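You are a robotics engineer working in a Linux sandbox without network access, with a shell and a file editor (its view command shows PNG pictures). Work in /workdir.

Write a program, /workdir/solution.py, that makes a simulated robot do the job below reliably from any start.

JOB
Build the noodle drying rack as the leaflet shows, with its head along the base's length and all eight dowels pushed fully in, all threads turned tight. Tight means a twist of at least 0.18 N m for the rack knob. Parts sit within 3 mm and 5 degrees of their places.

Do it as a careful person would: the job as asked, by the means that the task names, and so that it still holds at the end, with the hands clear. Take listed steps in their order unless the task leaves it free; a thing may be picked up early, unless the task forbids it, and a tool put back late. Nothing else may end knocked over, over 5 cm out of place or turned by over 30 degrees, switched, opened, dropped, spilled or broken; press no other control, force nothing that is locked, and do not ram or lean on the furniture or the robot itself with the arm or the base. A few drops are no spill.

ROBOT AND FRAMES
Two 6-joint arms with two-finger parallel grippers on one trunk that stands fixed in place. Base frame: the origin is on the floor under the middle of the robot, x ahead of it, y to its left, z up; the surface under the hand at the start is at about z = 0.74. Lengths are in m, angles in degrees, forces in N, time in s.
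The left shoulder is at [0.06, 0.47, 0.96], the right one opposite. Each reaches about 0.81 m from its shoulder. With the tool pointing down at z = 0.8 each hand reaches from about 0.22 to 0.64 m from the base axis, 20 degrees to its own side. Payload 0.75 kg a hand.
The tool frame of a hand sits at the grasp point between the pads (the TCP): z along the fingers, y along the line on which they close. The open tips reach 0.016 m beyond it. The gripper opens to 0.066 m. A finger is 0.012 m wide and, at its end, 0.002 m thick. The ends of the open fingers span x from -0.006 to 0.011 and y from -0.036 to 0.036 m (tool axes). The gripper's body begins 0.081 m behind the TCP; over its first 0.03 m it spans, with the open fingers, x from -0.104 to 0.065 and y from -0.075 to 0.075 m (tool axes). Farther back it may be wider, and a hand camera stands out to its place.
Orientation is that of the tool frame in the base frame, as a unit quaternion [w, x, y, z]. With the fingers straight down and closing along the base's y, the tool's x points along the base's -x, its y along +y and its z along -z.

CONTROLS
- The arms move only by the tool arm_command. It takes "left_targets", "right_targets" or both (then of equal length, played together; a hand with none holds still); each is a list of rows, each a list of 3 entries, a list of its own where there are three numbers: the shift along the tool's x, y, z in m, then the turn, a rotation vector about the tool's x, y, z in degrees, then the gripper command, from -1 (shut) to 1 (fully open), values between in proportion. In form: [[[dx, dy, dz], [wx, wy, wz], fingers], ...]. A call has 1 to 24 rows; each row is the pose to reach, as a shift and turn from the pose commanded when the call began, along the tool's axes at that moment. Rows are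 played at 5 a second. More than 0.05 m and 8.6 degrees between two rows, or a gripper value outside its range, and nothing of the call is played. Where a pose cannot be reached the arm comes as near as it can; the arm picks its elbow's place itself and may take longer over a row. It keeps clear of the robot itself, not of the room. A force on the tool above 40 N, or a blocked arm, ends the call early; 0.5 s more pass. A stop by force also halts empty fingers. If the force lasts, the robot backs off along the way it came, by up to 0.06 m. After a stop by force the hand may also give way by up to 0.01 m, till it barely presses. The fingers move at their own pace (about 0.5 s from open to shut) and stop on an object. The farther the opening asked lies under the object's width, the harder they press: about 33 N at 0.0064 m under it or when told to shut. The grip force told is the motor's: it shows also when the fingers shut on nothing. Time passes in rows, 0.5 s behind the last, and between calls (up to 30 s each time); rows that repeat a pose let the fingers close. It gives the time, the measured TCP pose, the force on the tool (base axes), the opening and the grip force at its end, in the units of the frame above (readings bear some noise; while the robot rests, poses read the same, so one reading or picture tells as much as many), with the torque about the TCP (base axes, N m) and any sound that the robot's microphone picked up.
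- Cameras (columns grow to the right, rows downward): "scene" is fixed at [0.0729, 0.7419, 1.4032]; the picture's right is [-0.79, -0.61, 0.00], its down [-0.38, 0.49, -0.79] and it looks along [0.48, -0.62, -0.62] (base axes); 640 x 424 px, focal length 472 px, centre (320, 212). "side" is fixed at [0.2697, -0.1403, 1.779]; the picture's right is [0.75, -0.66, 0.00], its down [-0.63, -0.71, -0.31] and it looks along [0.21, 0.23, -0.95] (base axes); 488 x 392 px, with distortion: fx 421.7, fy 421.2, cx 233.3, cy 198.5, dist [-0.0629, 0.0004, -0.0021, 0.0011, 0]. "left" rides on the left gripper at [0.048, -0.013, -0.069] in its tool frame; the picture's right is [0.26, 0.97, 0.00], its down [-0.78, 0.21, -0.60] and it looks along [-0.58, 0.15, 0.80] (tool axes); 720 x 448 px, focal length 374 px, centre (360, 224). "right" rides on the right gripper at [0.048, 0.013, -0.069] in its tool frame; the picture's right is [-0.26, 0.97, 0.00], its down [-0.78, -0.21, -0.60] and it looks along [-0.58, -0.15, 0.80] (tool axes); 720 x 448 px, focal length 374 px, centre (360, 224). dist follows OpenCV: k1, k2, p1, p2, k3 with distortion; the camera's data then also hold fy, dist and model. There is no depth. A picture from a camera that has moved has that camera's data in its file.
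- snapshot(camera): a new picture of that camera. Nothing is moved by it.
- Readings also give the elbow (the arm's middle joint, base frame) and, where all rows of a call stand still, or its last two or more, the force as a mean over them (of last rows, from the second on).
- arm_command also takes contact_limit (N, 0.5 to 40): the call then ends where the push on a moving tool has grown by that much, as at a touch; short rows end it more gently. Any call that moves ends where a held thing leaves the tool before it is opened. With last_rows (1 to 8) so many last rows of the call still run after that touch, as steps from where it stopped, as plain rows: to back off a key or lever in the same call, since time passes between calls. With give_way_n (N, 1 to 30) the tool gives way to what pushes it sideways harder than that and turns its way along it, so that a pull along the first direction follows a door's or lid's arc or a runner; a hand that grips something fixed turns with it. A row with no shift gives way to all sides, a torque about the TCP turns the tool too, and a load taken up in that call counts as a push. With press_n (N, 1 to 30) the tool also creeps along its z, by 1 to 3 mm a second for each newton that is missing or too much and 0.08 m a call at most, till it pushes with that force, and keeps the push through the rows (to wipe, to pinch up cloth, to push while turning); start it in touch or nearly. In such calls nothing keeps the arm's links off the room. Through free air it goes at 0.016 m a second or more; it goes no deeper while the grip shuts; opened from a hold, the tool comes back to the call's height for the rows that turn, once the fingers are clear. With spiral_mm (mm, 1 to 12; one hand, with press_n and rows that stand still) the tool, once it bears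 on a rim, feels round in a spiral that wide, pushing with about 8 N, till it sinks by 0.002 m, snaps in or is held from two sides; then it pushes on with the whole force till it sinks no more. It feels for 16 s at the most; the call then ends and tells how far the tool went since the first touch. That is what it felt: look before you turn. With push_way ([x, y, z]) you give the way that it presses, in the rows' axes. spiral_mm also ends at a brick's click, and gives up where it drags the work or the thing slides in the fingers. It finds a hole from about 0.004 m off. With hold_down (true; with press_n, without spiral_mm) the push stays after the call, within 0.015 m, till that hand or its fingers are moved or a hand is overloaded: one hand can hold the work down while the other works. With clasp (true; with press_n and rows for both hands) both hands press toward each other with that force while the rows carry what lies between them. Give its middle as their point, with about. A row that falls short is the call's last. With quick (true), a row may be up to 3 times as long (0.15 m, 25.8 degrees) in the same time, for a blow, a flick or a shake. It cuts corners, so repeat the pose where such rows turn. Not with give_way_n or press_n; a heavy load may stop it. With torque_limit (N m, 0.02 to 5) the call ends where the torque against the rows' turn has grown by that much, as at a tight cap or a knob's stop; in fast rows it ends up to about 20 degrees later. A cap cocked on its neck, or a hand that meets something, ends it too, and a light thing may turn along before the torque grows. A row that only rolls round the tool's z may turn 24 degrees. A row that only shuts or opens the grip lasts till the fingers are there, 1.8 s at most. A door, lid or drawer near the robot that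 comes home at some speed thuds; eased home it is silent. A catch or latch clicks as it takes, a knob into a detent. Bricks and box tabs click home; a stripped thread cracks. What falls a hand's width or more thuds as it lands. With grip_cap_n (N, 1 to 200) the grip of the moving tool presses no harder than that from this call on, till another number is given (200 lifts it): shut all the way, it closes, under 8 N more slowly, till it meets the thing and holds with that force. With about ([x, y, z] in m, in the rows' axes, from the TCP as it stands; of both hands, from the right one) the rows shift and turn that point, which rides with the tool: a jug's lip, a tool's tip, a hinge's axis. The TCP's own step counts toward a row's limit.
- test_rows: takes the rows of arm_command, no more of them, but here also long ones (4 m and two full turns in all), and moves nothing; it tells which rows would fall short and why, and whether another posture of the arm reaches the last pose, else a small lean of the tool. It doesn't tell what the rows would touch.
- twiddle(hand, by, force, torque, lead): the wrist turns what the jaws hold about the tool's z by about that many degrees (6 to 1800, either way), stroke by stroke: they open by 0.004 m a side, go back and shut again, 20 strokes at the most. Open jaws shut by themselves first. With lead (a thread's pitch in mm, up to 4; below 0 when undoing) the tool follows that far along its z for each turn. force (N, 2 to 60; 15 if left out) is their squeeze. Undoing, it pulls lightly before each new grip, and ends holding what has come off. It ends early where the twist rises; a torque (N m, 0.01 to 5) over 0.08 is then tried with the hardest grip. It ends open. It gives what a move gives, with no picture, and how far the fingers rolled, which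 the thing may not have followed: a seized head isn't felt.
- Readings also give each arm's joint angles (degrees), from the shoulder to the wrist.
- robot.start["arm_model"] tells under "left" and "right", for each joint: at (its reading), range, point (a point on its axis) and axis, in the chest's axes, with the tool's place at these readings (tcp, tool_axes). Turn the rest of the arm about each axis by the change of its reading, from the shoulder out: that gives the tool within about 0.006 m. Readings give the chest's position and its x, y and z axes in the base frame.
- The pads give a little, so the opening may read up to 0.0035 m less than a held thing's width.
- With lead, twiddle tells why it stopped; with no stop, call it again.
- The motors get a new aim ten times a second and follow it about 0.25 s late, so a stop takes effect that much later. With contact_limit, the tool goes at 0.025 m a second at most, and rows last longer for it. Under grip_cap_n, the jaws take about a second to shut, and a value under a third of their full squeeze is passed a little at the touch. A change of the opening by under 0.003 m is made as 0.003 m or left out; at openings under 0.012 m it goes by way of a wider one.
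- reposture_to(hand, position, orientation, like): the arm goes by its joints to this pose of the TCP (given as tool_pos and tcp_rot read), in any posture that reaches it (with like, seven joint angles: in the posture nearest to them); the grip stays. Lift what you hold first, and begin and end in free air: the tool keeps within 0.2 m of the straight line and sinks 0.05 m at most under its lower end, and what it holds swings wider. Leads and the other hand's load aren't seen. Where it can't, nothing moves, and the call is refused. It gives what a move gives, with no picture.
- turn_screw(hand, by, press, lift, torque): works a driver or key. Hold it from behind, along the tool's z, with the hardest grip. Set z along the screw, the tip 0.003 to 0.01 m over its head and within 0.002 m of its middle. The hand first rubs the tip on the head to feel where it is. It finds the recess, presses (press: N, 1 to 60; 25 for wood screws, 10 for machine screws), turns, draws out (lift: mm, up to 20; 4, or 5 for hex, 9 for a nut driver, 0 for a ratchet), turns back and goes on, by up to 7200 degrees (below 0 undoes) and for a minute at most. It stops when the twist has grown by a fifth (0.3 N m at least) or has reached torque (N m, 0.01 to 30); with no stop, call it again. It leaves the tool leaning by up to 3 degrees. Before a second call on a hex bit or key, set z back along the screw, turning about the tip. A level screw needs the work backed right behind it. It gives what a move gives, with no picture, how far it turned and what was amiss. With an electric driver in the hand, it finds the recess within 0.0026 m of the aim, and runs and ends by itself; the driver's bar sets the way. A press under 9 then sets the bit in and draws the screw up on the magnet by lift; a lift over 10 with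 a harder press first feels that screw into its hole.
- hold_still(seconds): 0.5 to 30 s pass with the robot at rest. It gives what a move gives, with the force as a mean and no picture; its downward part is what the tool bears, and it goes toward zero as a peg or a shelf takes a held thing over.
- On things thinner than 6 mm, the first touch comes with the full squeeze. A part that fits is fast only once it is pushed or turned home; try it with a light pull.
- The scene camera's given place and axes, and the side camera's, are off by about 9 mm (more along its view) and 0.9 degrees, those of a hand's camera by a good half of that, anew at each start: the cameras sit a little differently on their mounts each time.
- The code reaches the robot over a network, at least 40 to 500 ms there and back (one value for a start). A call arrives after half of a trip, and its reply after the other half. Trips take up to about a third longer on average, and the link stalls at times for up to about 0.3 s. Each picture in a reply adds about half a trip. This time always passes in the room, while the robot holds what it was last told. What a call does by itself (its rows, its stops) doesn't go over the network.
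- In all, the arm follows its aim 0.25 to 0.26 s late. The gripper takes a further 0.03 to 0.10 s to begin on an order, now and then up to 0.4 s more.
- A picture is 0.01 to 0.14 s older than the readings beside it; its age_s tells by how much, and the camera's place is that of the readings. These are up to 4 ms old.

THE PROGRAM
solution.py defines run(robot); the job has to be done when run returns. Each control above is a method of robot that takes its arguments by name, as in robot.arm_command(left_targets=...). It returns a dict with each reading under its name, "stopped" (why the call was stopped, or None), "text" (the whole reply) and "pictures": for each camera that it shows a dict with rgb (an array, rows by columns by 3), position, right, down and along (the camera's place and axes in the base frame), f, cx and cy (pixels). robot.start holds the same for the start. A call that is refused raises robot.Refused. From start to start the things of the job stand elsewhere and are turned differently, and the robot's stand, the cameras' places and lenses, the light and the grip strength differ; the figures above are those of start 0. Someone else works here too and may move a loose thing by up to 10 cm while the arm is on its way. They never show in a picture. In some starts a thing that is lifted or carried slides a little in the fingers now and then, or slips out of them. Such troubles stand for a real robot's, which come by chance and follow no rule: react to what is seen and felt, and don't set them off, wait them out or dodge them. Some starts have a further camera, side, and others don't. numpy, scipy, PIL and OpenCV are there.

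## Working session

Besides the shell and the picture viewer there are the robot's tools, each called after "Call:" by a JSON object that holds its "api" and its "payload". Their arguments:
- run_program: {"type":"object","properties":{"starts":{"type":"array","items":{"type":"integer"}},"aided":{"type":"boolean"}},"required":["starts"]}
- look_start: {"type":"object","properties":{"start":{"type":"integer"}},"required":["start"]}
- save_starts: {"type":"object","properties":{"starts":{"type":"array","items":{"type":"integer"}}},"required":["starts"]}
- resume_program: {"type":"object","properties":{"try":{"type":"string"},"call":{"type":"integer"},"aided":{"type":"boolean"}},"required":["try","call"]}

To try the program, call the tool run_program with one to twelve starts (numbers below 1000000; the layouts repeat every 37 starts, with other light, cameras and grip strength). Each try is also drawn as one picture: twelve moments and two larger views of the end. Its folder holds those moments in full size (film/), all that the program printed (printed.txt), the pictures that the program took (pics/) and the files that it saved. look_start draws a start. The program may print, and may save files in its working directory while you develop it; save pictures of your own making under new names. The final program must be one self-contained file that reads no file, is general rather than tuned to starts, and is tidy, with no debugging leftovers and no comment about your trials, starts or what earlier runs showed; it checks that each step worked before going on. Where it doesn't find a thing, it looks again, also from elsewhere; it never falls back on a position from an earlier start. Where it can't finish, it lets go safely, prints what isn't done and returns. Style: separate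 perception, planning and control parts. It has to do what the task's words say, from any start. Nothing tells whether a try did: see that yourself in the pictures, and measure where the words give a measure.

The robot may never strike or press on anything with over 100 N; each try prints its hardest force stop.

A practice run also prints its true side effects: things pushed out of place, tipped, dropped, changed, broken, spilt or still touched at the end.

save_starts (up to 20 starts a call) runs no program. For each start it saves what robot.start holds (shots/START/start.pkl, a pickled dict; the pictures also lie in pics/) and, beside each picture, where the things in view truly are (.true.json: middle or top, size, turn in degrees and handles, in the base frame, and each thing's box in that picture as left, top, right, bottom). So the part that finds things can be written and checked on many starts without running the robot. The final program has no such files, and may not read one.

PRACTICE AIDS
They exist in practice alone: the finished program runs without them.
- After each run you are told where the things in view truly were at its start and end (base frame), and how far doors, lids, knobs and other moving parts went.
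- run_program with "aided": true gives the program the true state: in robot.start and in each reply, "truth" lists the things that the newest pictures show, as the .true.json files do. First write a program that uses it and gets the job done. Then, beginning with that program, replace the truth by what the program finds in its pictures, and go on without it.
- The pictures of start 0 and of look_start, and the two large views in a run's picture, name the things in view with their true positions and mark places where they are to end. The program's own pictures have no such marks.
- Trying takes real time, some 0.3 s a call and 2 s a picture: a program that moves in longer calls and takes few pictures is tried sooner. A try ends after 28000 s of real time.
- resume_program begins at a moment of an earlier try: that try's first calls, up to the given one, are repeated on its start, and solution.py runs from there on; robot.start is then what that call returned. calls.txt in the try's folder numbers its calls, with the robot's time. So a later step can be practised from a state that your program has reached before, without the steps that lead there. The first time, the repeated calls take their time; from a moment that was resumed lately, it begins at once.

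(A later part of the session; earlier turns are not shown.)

```bash
cd /workdir/dev; export OMP_NUM_THREADS=1; cat t29.py; python t29.py 45:0 45:37 45:48 45:50 45:51 45:43 45:4 45:6 45:8 45:10 45:12 45:15 2>&1 | tail -30; sed -n '/== 7 /,$p' ../runs/045_start48/out.txt | grep -v "jump\|measure dowel" | cut -c1-200
```

```text
from rp import *
for d in sorted(sum((glob.glob(f'/workdir/runs/{int(r):03d}_start*') for r in sys.argv[1:]),[])):
    st0,LOG=pickle.load(open(d+'/log.pkl','rb')); last={}; worst=[]
    for i,(name,a,rep) in enumerate(LOG):
        if name!='snapshot' or 'truth' not in rep: continue
        T=rep['truth']; h=[x for x in T if x['name']=='rack head' and x['centre'][2]>.9]
        if not h: continue
        R=spin(2,h[0]['yaw'])
        for x in T:
            if x['name']=='dowel' and abs(x['centre'][2]-.953)<.005:
                p=1000*(np.array(x['centre'])-h[0]['centre'])@R
                if abs(p[0])<100: last.setdefault((int(np.sign(p[0])),int(round(p[1]/45))),[]).append(round(abs(p[0]),1))
    print(d[-11:],[(np.round(np.median(v[:2]),1).item(),np.round(np.median(v[-3:]),1).item()) for k,v in last.items()])
Traceback (most recent call last):
  File "/workdir/dev/t29.py", line 2, in <module>
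    for d in sorted(sum((glob.glob(f'/workdir/runs/{int(r):03d}_start*') for r in sys.argv[1:]),[])):
                    ~~~^^^^^^^^^^^^^^^^^^^^^^^^^^^^^^^^^^^^^^^^^^^^^^^^^^^^^^^^^^^^^^^^^^^^^^^^^^^^
  File "/workdir/dev/t29.py", line 2, in <genexpr>
    for d in sorted(sum((glob.glob(f'/workdir/runs/{int(r):03d}_start*') for r in sys.argv[1:]),[])):
                                                    ~~~^^^
ValueError: invalid literal for int() with base 10: '45:0'
== 7 dowel 1 into the left side call 341 t=860.3 real 776
   [341-352] take dowel left cost 0.5 gap 0.0108
   [356] measure head 168/172x48/50 d=[1.1 0.3 1.5] 1.8deg dowel 75/80x18/19 d=[ 0.9 -0.8 -0.7] 0.2deg relerr [-0.   0.3  0.6]
   [352-356] present [40.5   5.09]
   [358] measure head 157/173x94/102 d=[-0.7 -0.6 -1.7] 0.1deg
   [367-368] advance want 18 got [18.79  0.78]
   [378] press 18.5 | 3:1.3 6:5.5 6:10.2 6:14.4 6:17.3 6:19.7 6:20.2 9:19.9 12:20.0 12:19.8 | drift [4.5 1.1 3.1]
   [384] measure head 176/190x114/122 d=[-0.9 -0.6 -0.6] 1.0deg
   [381-384] check_dowel True 0.2
== 8 dowel 2 into the left side call 384 t=953.3 real 863
   [384-396] take dowel left cost 0.0 gap 0.0108
   [400] measure head 139/147x32/33 d=[ 0.5  0.5 -0. ] 0.2deg dowel 70/78x16/17 d=[ 1.5 -2.  -0.1] 0.2deg relerr [-0.4  0.4  0.6]
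   [396-400] present [44.22  1.56]
   [402] measure head 127/157x75/79 d=[-0.3 -0.9 -1.2] 0.1deg
   [412-413] advance want 18 got [17.69  0.84]
   [423] press 17.6 | 3:3.2 3:6.8 3:11.1 3:14.6 3:17.9 3:19.2 6:19.1 9:19.3 12:19.3 12:18.9 | drift [1.8 0.5 2.7]
   [429] measure head 134/138x78/80 d=[-0.2 -0.3  0.8] 0.3deg
   [426-429] check_dowel True 0.4
== 9 dowel 3 into the left side call 429 t=1048.9 real 943
   [429-440] take dowel left cost 0.4 gap 0.0103
   [444] measure head 114/123x19/27 d=[ 0.1  0.9 -0.6] 0.2deg dowel 86/91x18/18 d=[ 0.8 -0.8  0.7] 0.1deg relerr [-0.2  1.1  0.1]
   [440-444] present [45.    1.72]
   [446] measure head 114/149x70/77 d=[ 0.1 -1.1 -1. ] 0.1deg
   [453-454] advance want 18 got [18.05  0.98]
   [463] press 18.2 | 3:4.8 3:10.1 3:14.4 3:17.5 3:18.9 6:18.6 9:18.9 12:19.0 12:18.9 | drift [1.4 1.1 3.9]
   [469] measure head 78/84x49/55 d=[-0.4 -1.  -0.4] 0.2deg
   [466-469] check_dowel True 0.2
== 10 dowel 4 into the left side call 469 t=1134.1 real 1020
   [469-479] take dowel left cost 0.1 gap 0.0108
   [483] measure head 84/112x28/47 d=[ 0.3  0.9 -0.1] 0.2deg dowel 89/96x17/17 d=[ 0.2 -1.1 -1.6] 0.5deg relerr [-0.8  0.9 -1.2]
   [479-483] present [44.65  3.89]
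   [486] measure head 93/111x50/54 d=[-0.2 -0.7 -0.4] 0.1deg
   [492-493] advance want 18 got [17.93  0.69]
   [503] press 18.6 | 3:6.1 3:11.8 3:14.7 3:17.2 3:18.9 3:18.5 6:18.7 9:18.6 12:18.5 12:18.3 | drift [2.8 2.7 4.8]
   [510] measure head 59/60x34/35 d=[-0.1 -1.   0.5] 1.1deg
   [506-510] check_dowel True 0.1
== 11 dowel 1 into the right side call 510 t=1226.1 real 1097
   [510-524] take dowel right cost 0.6 gap 0.0108
   [528] DROP at [ 0.38 -0.29  0.96] [([0.493, -0.313, 0.764], -95.0, 9), ([0.533, -0.317, 0.764], -95.0, 9), ([0.571, -0.32, 0.764], -95.0, 9), ([0.442, -0.287, 0.764], -75.0, 73)]
dowel 1 into the right side: dropped on purpose
   [535] find_missing: still {} [('dowel', 0.445, -0.283, 0.767, 105)]
   [535-545] take dowel right cost 0.2 gap 0.0103
   [551] measure head 100/123x58/61 d=[ 0.2 -0.7 -1. ] 0.2deg dowel 101/103x20/20 d=[-0.8  1.4 -2.3] 0.7deg relerr [ 1.3 -1.3 -0.5]
   [545-551] present [44.02  0.93]
   [554] measure head 94/127x49/72 d=[0.1 1.1 1.3] 0.3deg
   [561-562] advance want 18 got [17.    0.52]
   [571] press 16.8 | 3:3.8 3:8.1 3:13.9 3:17.1 3:17.1 6:17.2 9:16.9 12:17.3 12:17.2 | drift [1.3 2.7 0.7]
   [578] measure head 185/187x102/103 d=[-0.5  1.6 -0.3] 0.3deg
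   [574-578] check_dowel True 0.6
== 12 dowel 2 into the right side call 578 t=1383.5 real 1236
   [578-586] take dowel right cost 0.3 gap 0.0103
   [591] measure head 167/184x94/107 d=[ 0.2 -0.6  0.3] 0.6deg dowel 61/65x10/10 d=[-1.   1.5 -0.7] 0.1deg relerr [0.1 0.8 0.2]
   [586-591] present [42.41  1.12]
   [593] measure head 94/96x30/31 d=[0.1 1.  0.5] 0.1deg
   [601-602] advance want 18 got [17.69  0.28]
   [611] press 18.1 | 3:4.2 3:8.7 3:15.4 3:20.0 3:20.0 6:20.1 9:19.9 12:20.0 12:19.8 | drift [2.4 3.2 1.4]
   [618] measure head 158/180x84/105 d=[-0.3  0.5 -0.7] 0.6deg
   [614-618] check_dowel True 0.0
== 13 dowel 3 into the right side call 618 t=1473.8 real 1319
   [618-628] take dowel right cost 0.5 gap 0.0103
   [633] measure head 99/154x41/83 d=[  5.1 -15.8   0.5] 1.2deg dowel 78/81x11/11 d=[ 0.2 -0.1 -3.1] 0.4deg relerr [ 0.3 -0.7 -1.2]
   [628-633] present [28.36  5.94]
   [635] measure head 109/112x48/51 d=[ 1.5 -2.2  0.6] 0.2deg
   [645-646] advance want 18 got [21.14  0.99]
   [653] press 21.2 | 3:0.7 6:1.2 9:17.9 9:22.2 9:22.5 12:22.3 12:22.5 | drift [1.8 2.8 1.9]
   [660] measure head 93/104x48/58 d=[ 1.3 -2.5 -0.4] 0.3deg
   [656-660] check_dowel True 0.0
== 14 dowel 4 into the right side call 660 t=1565.5 real 1403
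   [660-668] take dowel right cost 0.0 gap 0.0108
   TEXT 669 ['heard: thud']
   [672] DROP at [ 0.56 -0.24  0.95] [([0.468, -0.267, 0.764], -116.0, 14)]
dowel 4 into the right side: dropped on purpose
   [680] find_missing: still {} [('dowel', 0.473, -0.264, 0.763, 64)]
   [680-688] take dowel right cost 3.1 gap 0.0108
   [680-695] set_aside dowel [ 0.6  -0.48  0.75]
   [695-704] take dowel right cost 3.3 gap 0.0108
   [709] measure head 86/111x50/71 d=[-0.2 -1.2 -0.5] 0.6deg dowel 92/94x10/10 d=[-0.2 -0.2 -2.1] 0.5deg relerr [ 0.  -0.9 -1.2]
   [704-709] present [44.34  2.01]
   [711] measure head 71/84x29/40 d=[0.  1.5 1.5] 0.7deg
   [717-718] advance want 18 got [20.22  1.48]
   [726] press 20.2 | 3:6.1 3:13.3 3:21.2 3:21.6 6:21.5 9:21.8 12:21.7 12:21.7 | drift [2.  3.8 1.3]
   [733] measure head 86/92x45/51 d=[-0.2  1.7  0.3] 0.6deg
   [729-733] check_dowel True 0.4
== 15 the hands clear call 733 t=1736.5 real 1545
The rack is built.
```

```bash
cd /workdir/dev; ls; wc -l src/*.py; cat cfg.txt; python t29.py 45
```

```text
b.sh
cfg.txt
devhead.py
dl.py
dv.py
e1.py
e2.py
e3.py
e4.py
ed.py
fronts.pkl
layouts.pkl
lib0.py
mk.py
models0.py
mont.py
o1.txt
o2.txt
off.py
old
rp.py
src
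sub.py
t1.py
t10.py
t11.py
t12.py
t13.py
t14.py
t15.py
t16.py
t17.py
t2.py
t20.py
t21.py
t22.py
t23.py
t24.py
t25.py
t26.py
t27.py
t28.py
t29.py
t3.py
t30.py
t31.py
t32.py
t33.py
t34.py
t35.py
t36.py
t37.py
t38.py
t39.py
t4.py
t40.py
t41.py
t42.py
t43.py
t44.py
t45.py
t46.py
t47.py
t48.py
t49.py
t5.py
t50.py
t51.py
t52.py
t53.py
t54.py
t55.py
t56.py
t6.py
t7.py
t8.py
t9.py
vis0.py
x0.pkl
x51.pkl
x52.pkl
   149 src/a_geometry.py
   379 src/b_models.py
   277 src/c_vision.py
   246 src/d_survey.py
   584 src/e_planning.py
   307 src/f_control.py
   505 src/g_job.py
  2447 total
dict(drop=0.3)
/045_start0 [(82.8, 82.2), (84.3, 82.2), (84.0, 83.0), (84.1, 83.4), (83.3, 84.2), (84.0, 83.9), (83.3, 83.3), (83.4, 83.4)]
045_start10 [(82.4, 83.8), (83.1, 83.1), (83.1, 82.6), (82.3, 82.1), (82.1, 82.5), (83.0, 83.2), (83.7, 83.7), (82.3, 82.3)]
045_start12 [(83.4, 83.5), (83.2, 83.2), (82.7, 83.7), (82.7, 83.1), (82.7, 82.3), (82.7, 82.8), (82.3, 82.3), (83.2, 83.2)]
045_start15 [(84.2, 82.2), (82.6, 82.6), (83.7, 82.8), (83.1, 83.1), (83.6, 83.1), (82.3, 83.8), (83.7, 83.7), (82.8, 82.8)]
045_start37 [(82.5, 82.7), (83.4, 83.3), (83.0, 83.1), (82.5, 83.4), (82.3, 83.3), (83.0, 83.0), (83.3, 83.3), (83.2, 83.2)]
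/045_start4 [(82.7, 84.0), (82.3, 82.9), (82.4, 82.9), (83.3, 82.3), (82.5, 82.3), (83.5, 83.4), (83.9, 83.9), (84.0, 84.0)]
045_start43 [(82.5, 82.8), (82.8, 82.8), (83.4, 83.5), (83.2, 83.5), (83.5, 83.3), (83.4, 83.4), (82.8, 82.8), (82.7, 82.7)]
045_start48 [(82.7, 85.2), (82.5, 83.4), (83.1, 82.9), (83.0, 82.5), (82.8, 88.3), (83.6, 82.9), (83.5, 83.4), (82.5, 82.5)]
045_start50 [(82.9, 83.5), (83.5, 83.3), (82.0, 83.3), (82.1, 83.0), (83.0, 83.0), (83.4, 82.6), (83.3, 83.3), (82.7, 82.7)]
045_start51 [(82.8, 82.6), (82.9, 82.9), (83.1, 83.1), (82.9, 82.9), (82.9, 84.1), (84.1, 83.8), (83.2, 83.2), (83.8, 83.8)]
/045_start6 [(83.0, 83.0), (83.5, 83.7), (83.4, 83.7), (83.1, 83.1), (83.3, 82.5), (83.2, 82.6), (82.8, 82.8), (83.2, 83.2)]
/045_start8 [(83.6, 83.5), (83.7, 83.8), (83.7, 83.4), (83.5, 83.7), (81.6, 82.7), (82.5, 82.4), (83.2, 83.2), (82.4, 82.4)]
```

```bash
cd /workdir/dev; cat src/g_job.py
```

```text
# ================================================================================ the job

class Job:
    """The steps of the leaflet. Each can be taken up again after a trouble."""
    MIDDLE = np.array([0.5, 0.0, TABLE_Z + 0.02])
    SIDE_PLACES = ((0.37, 0.2), (0.38, 0.38), (0.57, 0.36), (0.58, 0.2))

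    def __init__(self, robot):
        link = Link(robot)
        self.arms = [Arm(link, side) for side in ('left', 'right')]
        self.cameras = {arm: Camera(arm) for arm in self.arms}
        self.world = World(self.arms)
        self.overviews = {arm: [] for arm in self.arms}
        self.doubted = []

    # ---------------------------------------------------------------- getting about

    def travel(self, arm, goal):
        self.check_holds()
        if not self.world.held(arm):
            arm.opening = FULL_GAP
        clearance = Clearance(arm, self.world, max(arm.opening, arm.gap()))
        arm.travel(plan_route(arm, clearance, goal))

    def go(self, arm, tool):
        self.travel(arm, arm.solve(tool, np.zeros(6)))

    def park(self, arm):
        if np.abs(arm.joints() - park_posture(arm)).max() > 6:
            self.travel(arm, park_posture(arm))

    def park_all(self):
        for arm in sorted(self.arms, key=lambda arm: -arm.tool()[2, 3]):
            self.park(arm)

    def check_holds(self):
        for arm in self.arms:
            thing = self.world.held(arm)
            if thing and not arm.grips(GRIPS[thing.shape].width):
                self.world.lose(thing)
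                raise Trouble(f'the {thing.name} slipped out of the {arm.side} hand')

    # ---------------------------------------------------------------- looking

    def look_over(self, arm, centre, count):
        """Views of a point of the table from postures that have not been used yet."""
        self.park(self.world.other(arm))
        views = []
        for q in plan_overviews(arm, self.world, np.array(centre), count, self.overviews[arm]):
            self.overviews[arm].append(q)
            self.travel(arm, q)
            views.append(self.cameras[arm].view())
        return views

    def look_to_the_side(self, arm):
        side = np.sign(arm.kin.shoulder[1])
        return [view for x, y in self.SIDE_PLACES for view in self.look_over(arm, (x, side * y, TABLE_Z), 1)]

    def find_base(self):
        for arm in self.arms * 3:
            for view in self.look_over(arm, self.MIDDLE, 1):
                for _, T in likely_poses([view], BASE, count=1, least=0.55):
                    return T
        raise Trouble('the base is not to be seen')

    def survey(self):
        """Calibrates the arms and their cameras on the base, and finds all the things."""
        world = self.world
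        world.things, world.fitted, world.lost = [], [], []
        for arm in self.arms:
            arm.anchor()
        self.park_all()
        centre, central, views = self.find_base()[:3, 3], [], []
        for arm in self.arms:
            central += self.look_over(arm, centre, 6)
            views += self.look_to_the_side(arm)
        views += central
        rough = [found for view in central for found in likely_poses([view], BASE, count=1)]
        for _, T in sorted(rough, key=lambda found: -found[0])[:3]:
            base = Thing(BASE, T)
            calibrate_on(world, central, [base], 0.02, 3)
            if calibrate_on(world, central, [base], 0.003, 0.5):
                break
        else:
            raise Trouble('the pictures of the base do not agree')
        for view in views:
            view.relocate()
        world.place(BASE, base.T)
        world.fitted.append(world.one(BASE))
        find_missing(world, views)
        calibrate_on(world, views, world.all(BASE, HEAD, POST), 0.002, 0.3)
        world.front = table_front(views, world.scenery())

    def find_all(self):
        """Looks for what is missing: first where it was last, then all over the table."""
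        world = self.world
        free = [arm for arm in self.arms if not world.held(arm)]
        for wide in (False, False, True, True):
            views = []
            for place in {tuple(thing.T[:2, 3].round(1)) for thing in world.lost}:
                arm = min(free, key=lambda arm: norm(arm.kin.shoulder[:2] - place))
                views += self.look_over(arm, (*place, TABLE_Z), 3)
            for arm in free if wide and world.keep_out() else ():
                views += self.look_over(arm, self.MIDDLE, 2) + self.look_to_the_side(arm)
            if views:
                find_missing(world, views)
        if world.keep_out():
            raise Trouble('not to be seen: ' + ', '.join(shape.name for shape in world.COUNTS if world.missing(shape)))

    def watch(self, arm, centre, subjects, across, earlier=()):
        """A close view of things around a point, across some directions and the earlier views."""
        sights = [unit(centre - view.T[:3, 3]) for view in earlier]
        self.travel(arm, plan_close_view(arm, self.world, centre, subjects, [*across, *sights]))
        return self.cameras[arm].view()

    def locate(self, views, things, hands=()):
        """Updates things from close views. The first must show, or it counts as lost."""
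        bodies = measure(self.world, views, things, hands)
        if not bodies[0].confirmed():
            self.world.lose(things[0])
            raise Trouble(f'the {things[0].name} is not where it was')
        for thing, body in list(zip(things, bodies))[::-1]:
            if body.confirmed():
                self.world.move(thing, body.T)
        return bodies

    # ---------------------------------------------------------------- taking and putting down

    def close_on(self, grasp):
        arm, thing = grasp.arm, grasp.thing
        self.park(self.world.other(arm))
        self.go(arm, backed(thing.T @ grasp.turn @ grasp.hold, STAND_OFF))
        for _ in range(3):
            self.locate([self.cameras[arm].view()], self.world.company(thing))
            tool = thing.T @ grasp.turn @ grasp.hold
            if norm(arm.short_of(backed(tool, STAND_OFF))) < 0.008:
                break
            arm.glide(backed(tool, STAND_OFF))
        try:
            self.pinch(arm, tool, grasp.grip, thing)
        except Trouble:
            self.world.lose(thing)
            raise

    def pinch(self, arm, tool, grip, thing):
        """Moves the opened fingers in, to a tool pose, and shuts them on a thing."""
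        try:
            arm.opening = grip.opening
            for goal, tolerance, step, loose in ((backed(tool, 0.03), 0.0012, 0.01, 1), (tool, 0.001, 0.006, 0)):
                arm.settle(goal, tolerance, step, loose * tool[:3, 2])
                if thing not in self.world.fitted:
                    self.check_unmoved(arm, thing)
            arm.set_opening(0)
            if not arm.grips(grip.width):
                raise Trouble(f'the fingers did not close on the {thing.name}')
        except Trouble:
            self.withdraw(arm, grip.opening)
            raise

    def check_unmoved(self, arm, thing):
        """A thing may be moved while a hand comes. These last views are poor, so they raise a
        doubt about each thing only once."""
        if thing not in self.doubted:
            body, = measure(self.world, [self.cameras[arm].view()], [thing], self.world.other(arm).hand())
            if not body.unmoved():
                self.doubted.append(thing)
                raise Trouble(f'the {thing.name} seems to have been moved')

    def take(self, grasp):
        self.close_on(grasp)
        grasp.thing.holder, grasp.thing.local = grasp.arm, inv(grasp.hold)
        grasp.arm.glide(shifted(grasp.arm.tool(), LIFT), 0.012)
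        self.check_holds()

    def withdraw(self, arm, opening):
        arm.relax()
        arm.set_opening(opening)
        self.draw_back(arm)

    @staticmethod
    def draw_back(arm):
        for distance in (0.06, 0.04, 0.02):
            with suppress(NoPlan):
                return arm.glide(backed(arm.tool(), distance), 0.012)

    def let_go(self, thing):
        arm = thing.holder
        thing.hand_over(None)
        self.withdraw(arm, GRIPS[thing.shape].opening)

    def set_aside(self, thing, seat=None, reserved=()):
        """Puts a thing on a free spot of the table from which it can be taken to its seat."""
        grasp, spot = plan_spot(self.world, thing, seat, reserved)
        arm = grasp.arm
        if not thing.holder:
            self.take(grasp)
        self.park(self.world.other(arm))
        self.go(arm, shifted(spot, LIFT) @ inv(thing.local))
        arm.settle(shifted(spot, 0.012 * EZ) @ inv(thing.local), 0.002)
        arm.glide(shifted(spot, -0.003 * EZ) @ inv(thing.local), 0.003, in_touch=True)
        self.check_holds()
        self.let_go(thing)
        thing.T = levelled(thing.T, MIDDLE_HEIGHT[thing.shape])

    def slide(self, thing, grasp, way):
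        """Moves a thing over the table by taking the part that is grasped along a way."""
        world, arm, height = self.world, grasp.arm, MIDDLE_HEIGHT[thing.shape]
        self.close_on(grasp)
        hold, tools = inv(thing.T) @ arm.tool(), way @ grasp.turn @ grasp.hold
        with suppress(Trouble):
            drag(arm, shifted(tools, (arm.tool()[2, 3] - tools[0, 2, 3]) * EZ))
        world.move(thing, levelled(arm.tool() @ inv(hold), height))
        self.withdraw(arm, FULL_GAP)
        self.park(arm)
        views, parts = self.look_over(arm, thing.T[:3, 3], 2), world.company(thing)
        world.move(thing, search(views, thing.shape, thing.T, lying_doubt(0.012, 6), world.scenery(parts)))
        self.locate(views, parts)
        world.move(thing, levelled(thing.T, height))

    def fetch(self, part, seat):
        """Gets a part into a hand so that it can be fitted."""
        if part.shape is HEAD and not part.holder and least_pick_cost(self.world, part) == np.inf:
            self.slide(part, *plan_pull(self.world, part, seat))
        try:
            grasp = plan_turn(self.world, part, seat) if part.holder else plan_grasp(self.world, part, seat)
        except NoPlan:
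            self.set_aside(part, seat)
            grasp = plan_grasp(self.world, part, seat)
        if not part.holder:
            self.take(grasp)

    # ---------------------------------------------------------------- fitting

    def present(self, part, seat, looks):
        """Holds a part before its seat and measures both, with so many looks by the other hand or,
        if need be, two more."""
        world, arm = self.world, part.holder
        part.local = part.local @ inv(plan_turn(world, part, seat))
        self.go(arm, seat.place(seat.hover) @ inv(part.local))
        views, centre = [self.cameras[arm].view()], seat.leading_end(seat.hover - 0.015)
        for _ in range(looks + 2):
            views.append(self.watch(world.other(arm), centre, [part, seat.parent], [seat.way], views))
            self.check_holds()
            if len(views) > looks:
                body = self.locate(views, [seat.parent, part], arm.hand())[1]
                if body.confirmed() and body.ends_found(0.35):
                    return
        self.set_aside(part, seat)
        world.lose(part)
        raise Trouble(f'the {part.name} is not seen well in the hand')

    def line_up(self, part, seat):
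        part.holder.settle(seat.aim(seat.hover) @ inv(part.local), 0.002)
        part.holder.settle(seat.aim(seat.depth + 0.004) @ inv(part.local), step=0.005, loose=seat.way)

    def advance(self, part, seat, short, wiggles=()):
        """Moves a part in till it is so far short of home, and wiggles it where it catches."""
        part.holder.glide(seat.aim(short) @ inv(part.local), 0.003, in_touch=True)
        for radius in wiggles:
            self.check_holds()
            if seat.offset(part.T)[0] > max(short, 0) + 0.0025:
                wiggle(part.holder, radius)
        self.check_holds()

    def back_out(self, part, seat):
        seat.misses += 1
        part.holder.glide(seat.place(seat.hover) @ inv(part.local), 0.004, in_touch=True)

    def inspect(self, seat, part, views):
        """How far the part is short of home and off its way, by the pictures."""
        parent, body = measure(self.world, views, [seat.parent, part])
        if parent.confirmed():
            self.world.move(seat.parent, parent.T)
        if not body.confirmed():
            return None
        part.T = body.T
        return seat.offset(part.T)

    def fit_part(self, seat):
        """Fits the post, the head or the knob, which all slide into place."""
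        part = self.world.one(seat.shape)
        self.fetch(part, seat)
        arm = part.holder
        self.present(part, seat, 2)
        slack = max(0.003, seat.depth / 4)
        try:
            self.line_up(part, seat)
            self.check_unmoved(self.world.other(arm), seat.parent)
            for short, enough in ((seat.depth - 0.007, seat.depth - 0.004), (-0.003, slack)):
                self.advance(part, seat, short, (0.002, 0.004, 0.006))
                if seat.offset(part.T)[0] > enough:
                    raise Trouble(f'the {part.name} did not go in')
        except Trouble:
            if part.holder:
                self.back_out(part, seat)
            raise
        self.let_go(part)
        offset = self.inspect(seat, part, [self.cameras[arm].view() for arm in (self.world.other(arm), arm)])
        if offset is None:
            self.world.lose(part)
        if offset is None or offset[0] > slack or offset[1] > 0.007:
            raise Trouble(f'the {part.name} is not in its place')
        self.world.put_in(part, seat)

    def bring_within_reach(self):
        """Slides the base, by its post, to where the arms can do the rest."""
        world, base = self.world, self.world.one(BASE)
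        for slides_made in range(6):
            base.T = nearest_turn(base.T, HALF_TURNS, np.eye(4))
            world.one(POST).T = base.T @ POST_ON_BASE
            way, in_the_way = plan_station(world, 1.5 + 0.7 * slides_made)
            if way is None:
                return
            head = Thing(HEAD, way[-1] @ POST_ON_BASE @ HEAD_ON_POST)
            seats = {HEAD: head_seat(Thing(POST, way[-1] @ POST_ON_BASE)), KNOB: knob_seat(head)}
            for part in in_the_way:
                with suppress(NoPlan):
                    self.set_aside(part, seats[part.shape], [Thing(BASE, T) for T in way[::2]])
            grasp, way = plan_base_slide(world, way)
            if not grasp:
                raise NoPlan('no hand can slide the base')
            self.slide(base, grasp, way)
        raise Trouble('the base does not get to its place')

    def twist_knob(self, twist, off_axis=0.0):
        """Lets a hand twist the knob, with the pads so far to the side of its axis."""
        head, knob, opening = self.world.one(HEAD), self.world.one(KNOB), GRIPS[KNOB].opening
        arm = min(self.arms, key=lambda arm: twisting_cost(arm, head.T))
        self.park(self.world.other(arm))
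        self.go(arm, before_knob(arm, head.T))
        self.locate([self.cameras[arm].view()], [head, knob])
        tool = over_knob(arm, head.T) @ pose(p=-off_axis * EX)
        arm.opening = opening
        try:
            arm.settle(backed(over_knob(arm, head.T, 8), 0.03), 0.0015)
            arm.settle(tool, 0.0008, 0.006)
            twist(arm, arm.solve(tool), opening - 0.005)
        finally:
            arm.relax()
            arm.set_opening(opening)
            arm.roll(0)
            arm.glide(before_knob(arm, head.T), 0.008)
        return arm

    def tighten_knob(self, seat):
        """Screws the knob down, then tight. If it resists before it is down, it has jammed and is undone."""
        world, knob = self.world, self.world.one(KNOB)
        arm = self.twist_knob(screw_down)
        knob.T = seat.place(-THREAD_TRAVEL / 2)
        view = self.watch(world.other(arm), seat.leading_end(), [knob, seat.parent], [seat.way] * 2)
        offset = self.inspect(seat, knob, [view, self.cameras[arm].view()])
        if offset is None:
            raise Trouble('the knob is not seen well')
        if offset[0] > 0.002 - THREAD_TRAVEL:
            self.twist_knob(unscrew)
            raise Trouble('the knob jammed on its thread')
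        knob.T = seat.place(-THREAD_TRAVEL)
        self.twist_knob(screw_tight, PAD_MIDDLE)

    @contextmanager
    def backed_up(self, backer, seat):
        """Keeps a hand's fingertips against the head, opposite a seat."""
        choice = plan_backing(self.world, backer, seat)
        self.go(backer, shifted(backed(backing_poses(seat)[choice], 0.04), 0.02 * seat.way))
        head, = measure(self.world, [self.cameras[backer].view()], [seat.parent], self.world.other(backer).hand())
        if not head.confirmed():
            raise Trouble(f'the {backer.side} hand does not see the head')
        tool = head.T @ inv(seat.parent.T) @ backing_poses(seat)[choice]
        backer.opening = BACKING_OPENING
        try:
            backer.settle(shifted(tool, 0.007 * seat.way), 0.002)
            backer.settle(tool, 0.001, 0.003)
            yield
        finally:
            backer.glide(shifted(backer.tool(), 0.015 * seat.way + 0.04 * EZ), 0.01)

    def push_in(self, dowel, seat):
        """Pushes a dowel home, with the other hand holding against it. The hand lets go only if
        it gets there; if not, it draws the dowel back. One that has left the fingers may still stick."""
        arm, backer, grip = dowel.holder, self.world.other(dowel.holder), GRIPS[DOWEL]
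        backing = backer.tool()

        def short():
            return seat.offset(dowel.T)[0] - backer.short_of(backing) @ seat.way

        try:
            if short() > seat.depth:
                self.line_up(dowel, seat)
                self.advance(dowel, seat, seat.depth - 0.005)
            for _ in range(4):
                before = short()
                stopped = press_between(arm, backer, seat.way, before, before - seat.depth + 0.007)
                if not 0.005 < short() < before - 0.002:
                    break
            if short() > 0.005 or not stopped:
                raise Trouble('the dowel did not go into its hole')
        except Trouble:
            if arm.grips(grip.width):
                self.back_out(dowel, seat)
                raise
        self.world.put_in(dowel, seat)
        arm.set_opening(grip.opening)

    def push_again(self, arm, seat):
        """Takes hold of the dowel that sticks in a seat and pushes it further."""
        dowel, grip = seat.part, GRIPS[DOWEL]
        self.go(arm, backed(dowel.T @ grip.holds[0], 0.04))
        with self.backed_up(self.world.other(arm), seat):
            self.pinch(arm, dowel.T @ grip.holds[0], grip, dowel)
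            self.world.take_out(seat)
            dowel.hand_over(arm)
            self.push_in(dowel, seat)
        self.draw_back(arm)

    def check_dowel(self, arm, seat):
        """Tells whether the dowel that sticks in a seat is fully in. It takes two views that
        agree to say that it is not."""
        world, dowel, views, shorts = self.world, seat.part, [], []
        self.park(world.other(arm))
        for _ in range(5):
            views.append(self.watch(arm, seat.place(0.025)[:3, 3], [dowel, seat.parent], [seat.way] * 3, views))
            self.locate(views[-1:], [seat.parent])
            short = stand_out(world, views[-1], seat)
            if short is None:
                continue
            if short < 0.0012 or any(abs(short - earlier) < 0.002 for earlier in shorts):
                dowel.T = seat.place(max(short, 0))
                return short < 0.0012
            shorts.append(short)
        if shorts:
            raise Trouble("the dowel's end is not seen well")
        world.take_out(seat)
        world.lose(dowel)
        raise Trouble('the dowel does not stick in its hole')

    def fit_dowel(self, seat, later_seats):
        world = self.world
        arm = next(arm for arm in self.arms if arm.side in seat.sides)
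        if not seat.part:
            held = [dowel for dowel in world.all(DOWEL) if dowel.holder]
            dowel = held[0] if held else plan_dowels(world, [seat, *later_seats])[1]
            self.fetch(dowel, seat)
            self.present(dowel, seat, 1)
            with self.backed_up(world.other(arm), seat):
                self.push_in(dowel, seat)
            self.draw_back(arm)
        if not self.check_dowel(arm, seat):
            self.push_again(arm, seat)
            if not self.check_dowel(arm, seat):
                raise Trouble('the dowel is not fully in')

    # ---------------------------------------------------------------- the order of work

    def steps(self):
        world = self.world
        yield 'looking over the table', self.survey
        yield 'finding all parts', self.find_all
        seat = post_seat(world.one(BASE))
        yield 'the post into the base', lambda: self.fit_part(seat)
        yield 'the base within reach', self.bring_within_reach
        seat = head_seat(world.one(POST))
        yield 'the head onto the post', lambda: self.fit_part(seat)
        seat = knob_seat(world.one(HEAD))
        yield 'the knob onto the stud', lambda: self.fit_part(seat)
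        yield 'the knob tight', lambda: self.tighten_knob(seat)
        orders = [[dowel_seat(world.one(HEAD), face, along) for face, along in product(faces, HOLES_ALONG_HEAD)]
                  for faces in ((1, -1), (-1, 1))]
        seats = min(orders, key=lambda seats: plan_dowels(world, seats)[0])
        while seats:
            seat = seats.pop(0)
            yield seat.name, lambda: self.fit_dowel(seat, seats)
        yield 'the hands clear', self.park_all

    def give_up(self):
        """Puts down what the hands hold and takes them out of the way."""
        for arm in self.arms * 2:
            with suppress(Trouble):
                self.check_holds()
                if self.world.held(arm):
                    self.set_aside(self.world.held(arm))
            with suppress(Trouble):
                self.park(arm)

    def run(self):
        for name, step in self.steps():
            for _ in range(7):
                with suppress(Trouble):
                    self.check_holds()
                try:
                    if self.world.lost:
                        self.find_all()
                    step()
                    break
                except Trouble as trouble:
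                    print(f'{name}: {trouble}')
            else:
                self.give_up()
                print(f'Not done: {name} and all that follows it.')
                return
        print('The rack is built.')


def run(robot):
    Job(robot).run()
```

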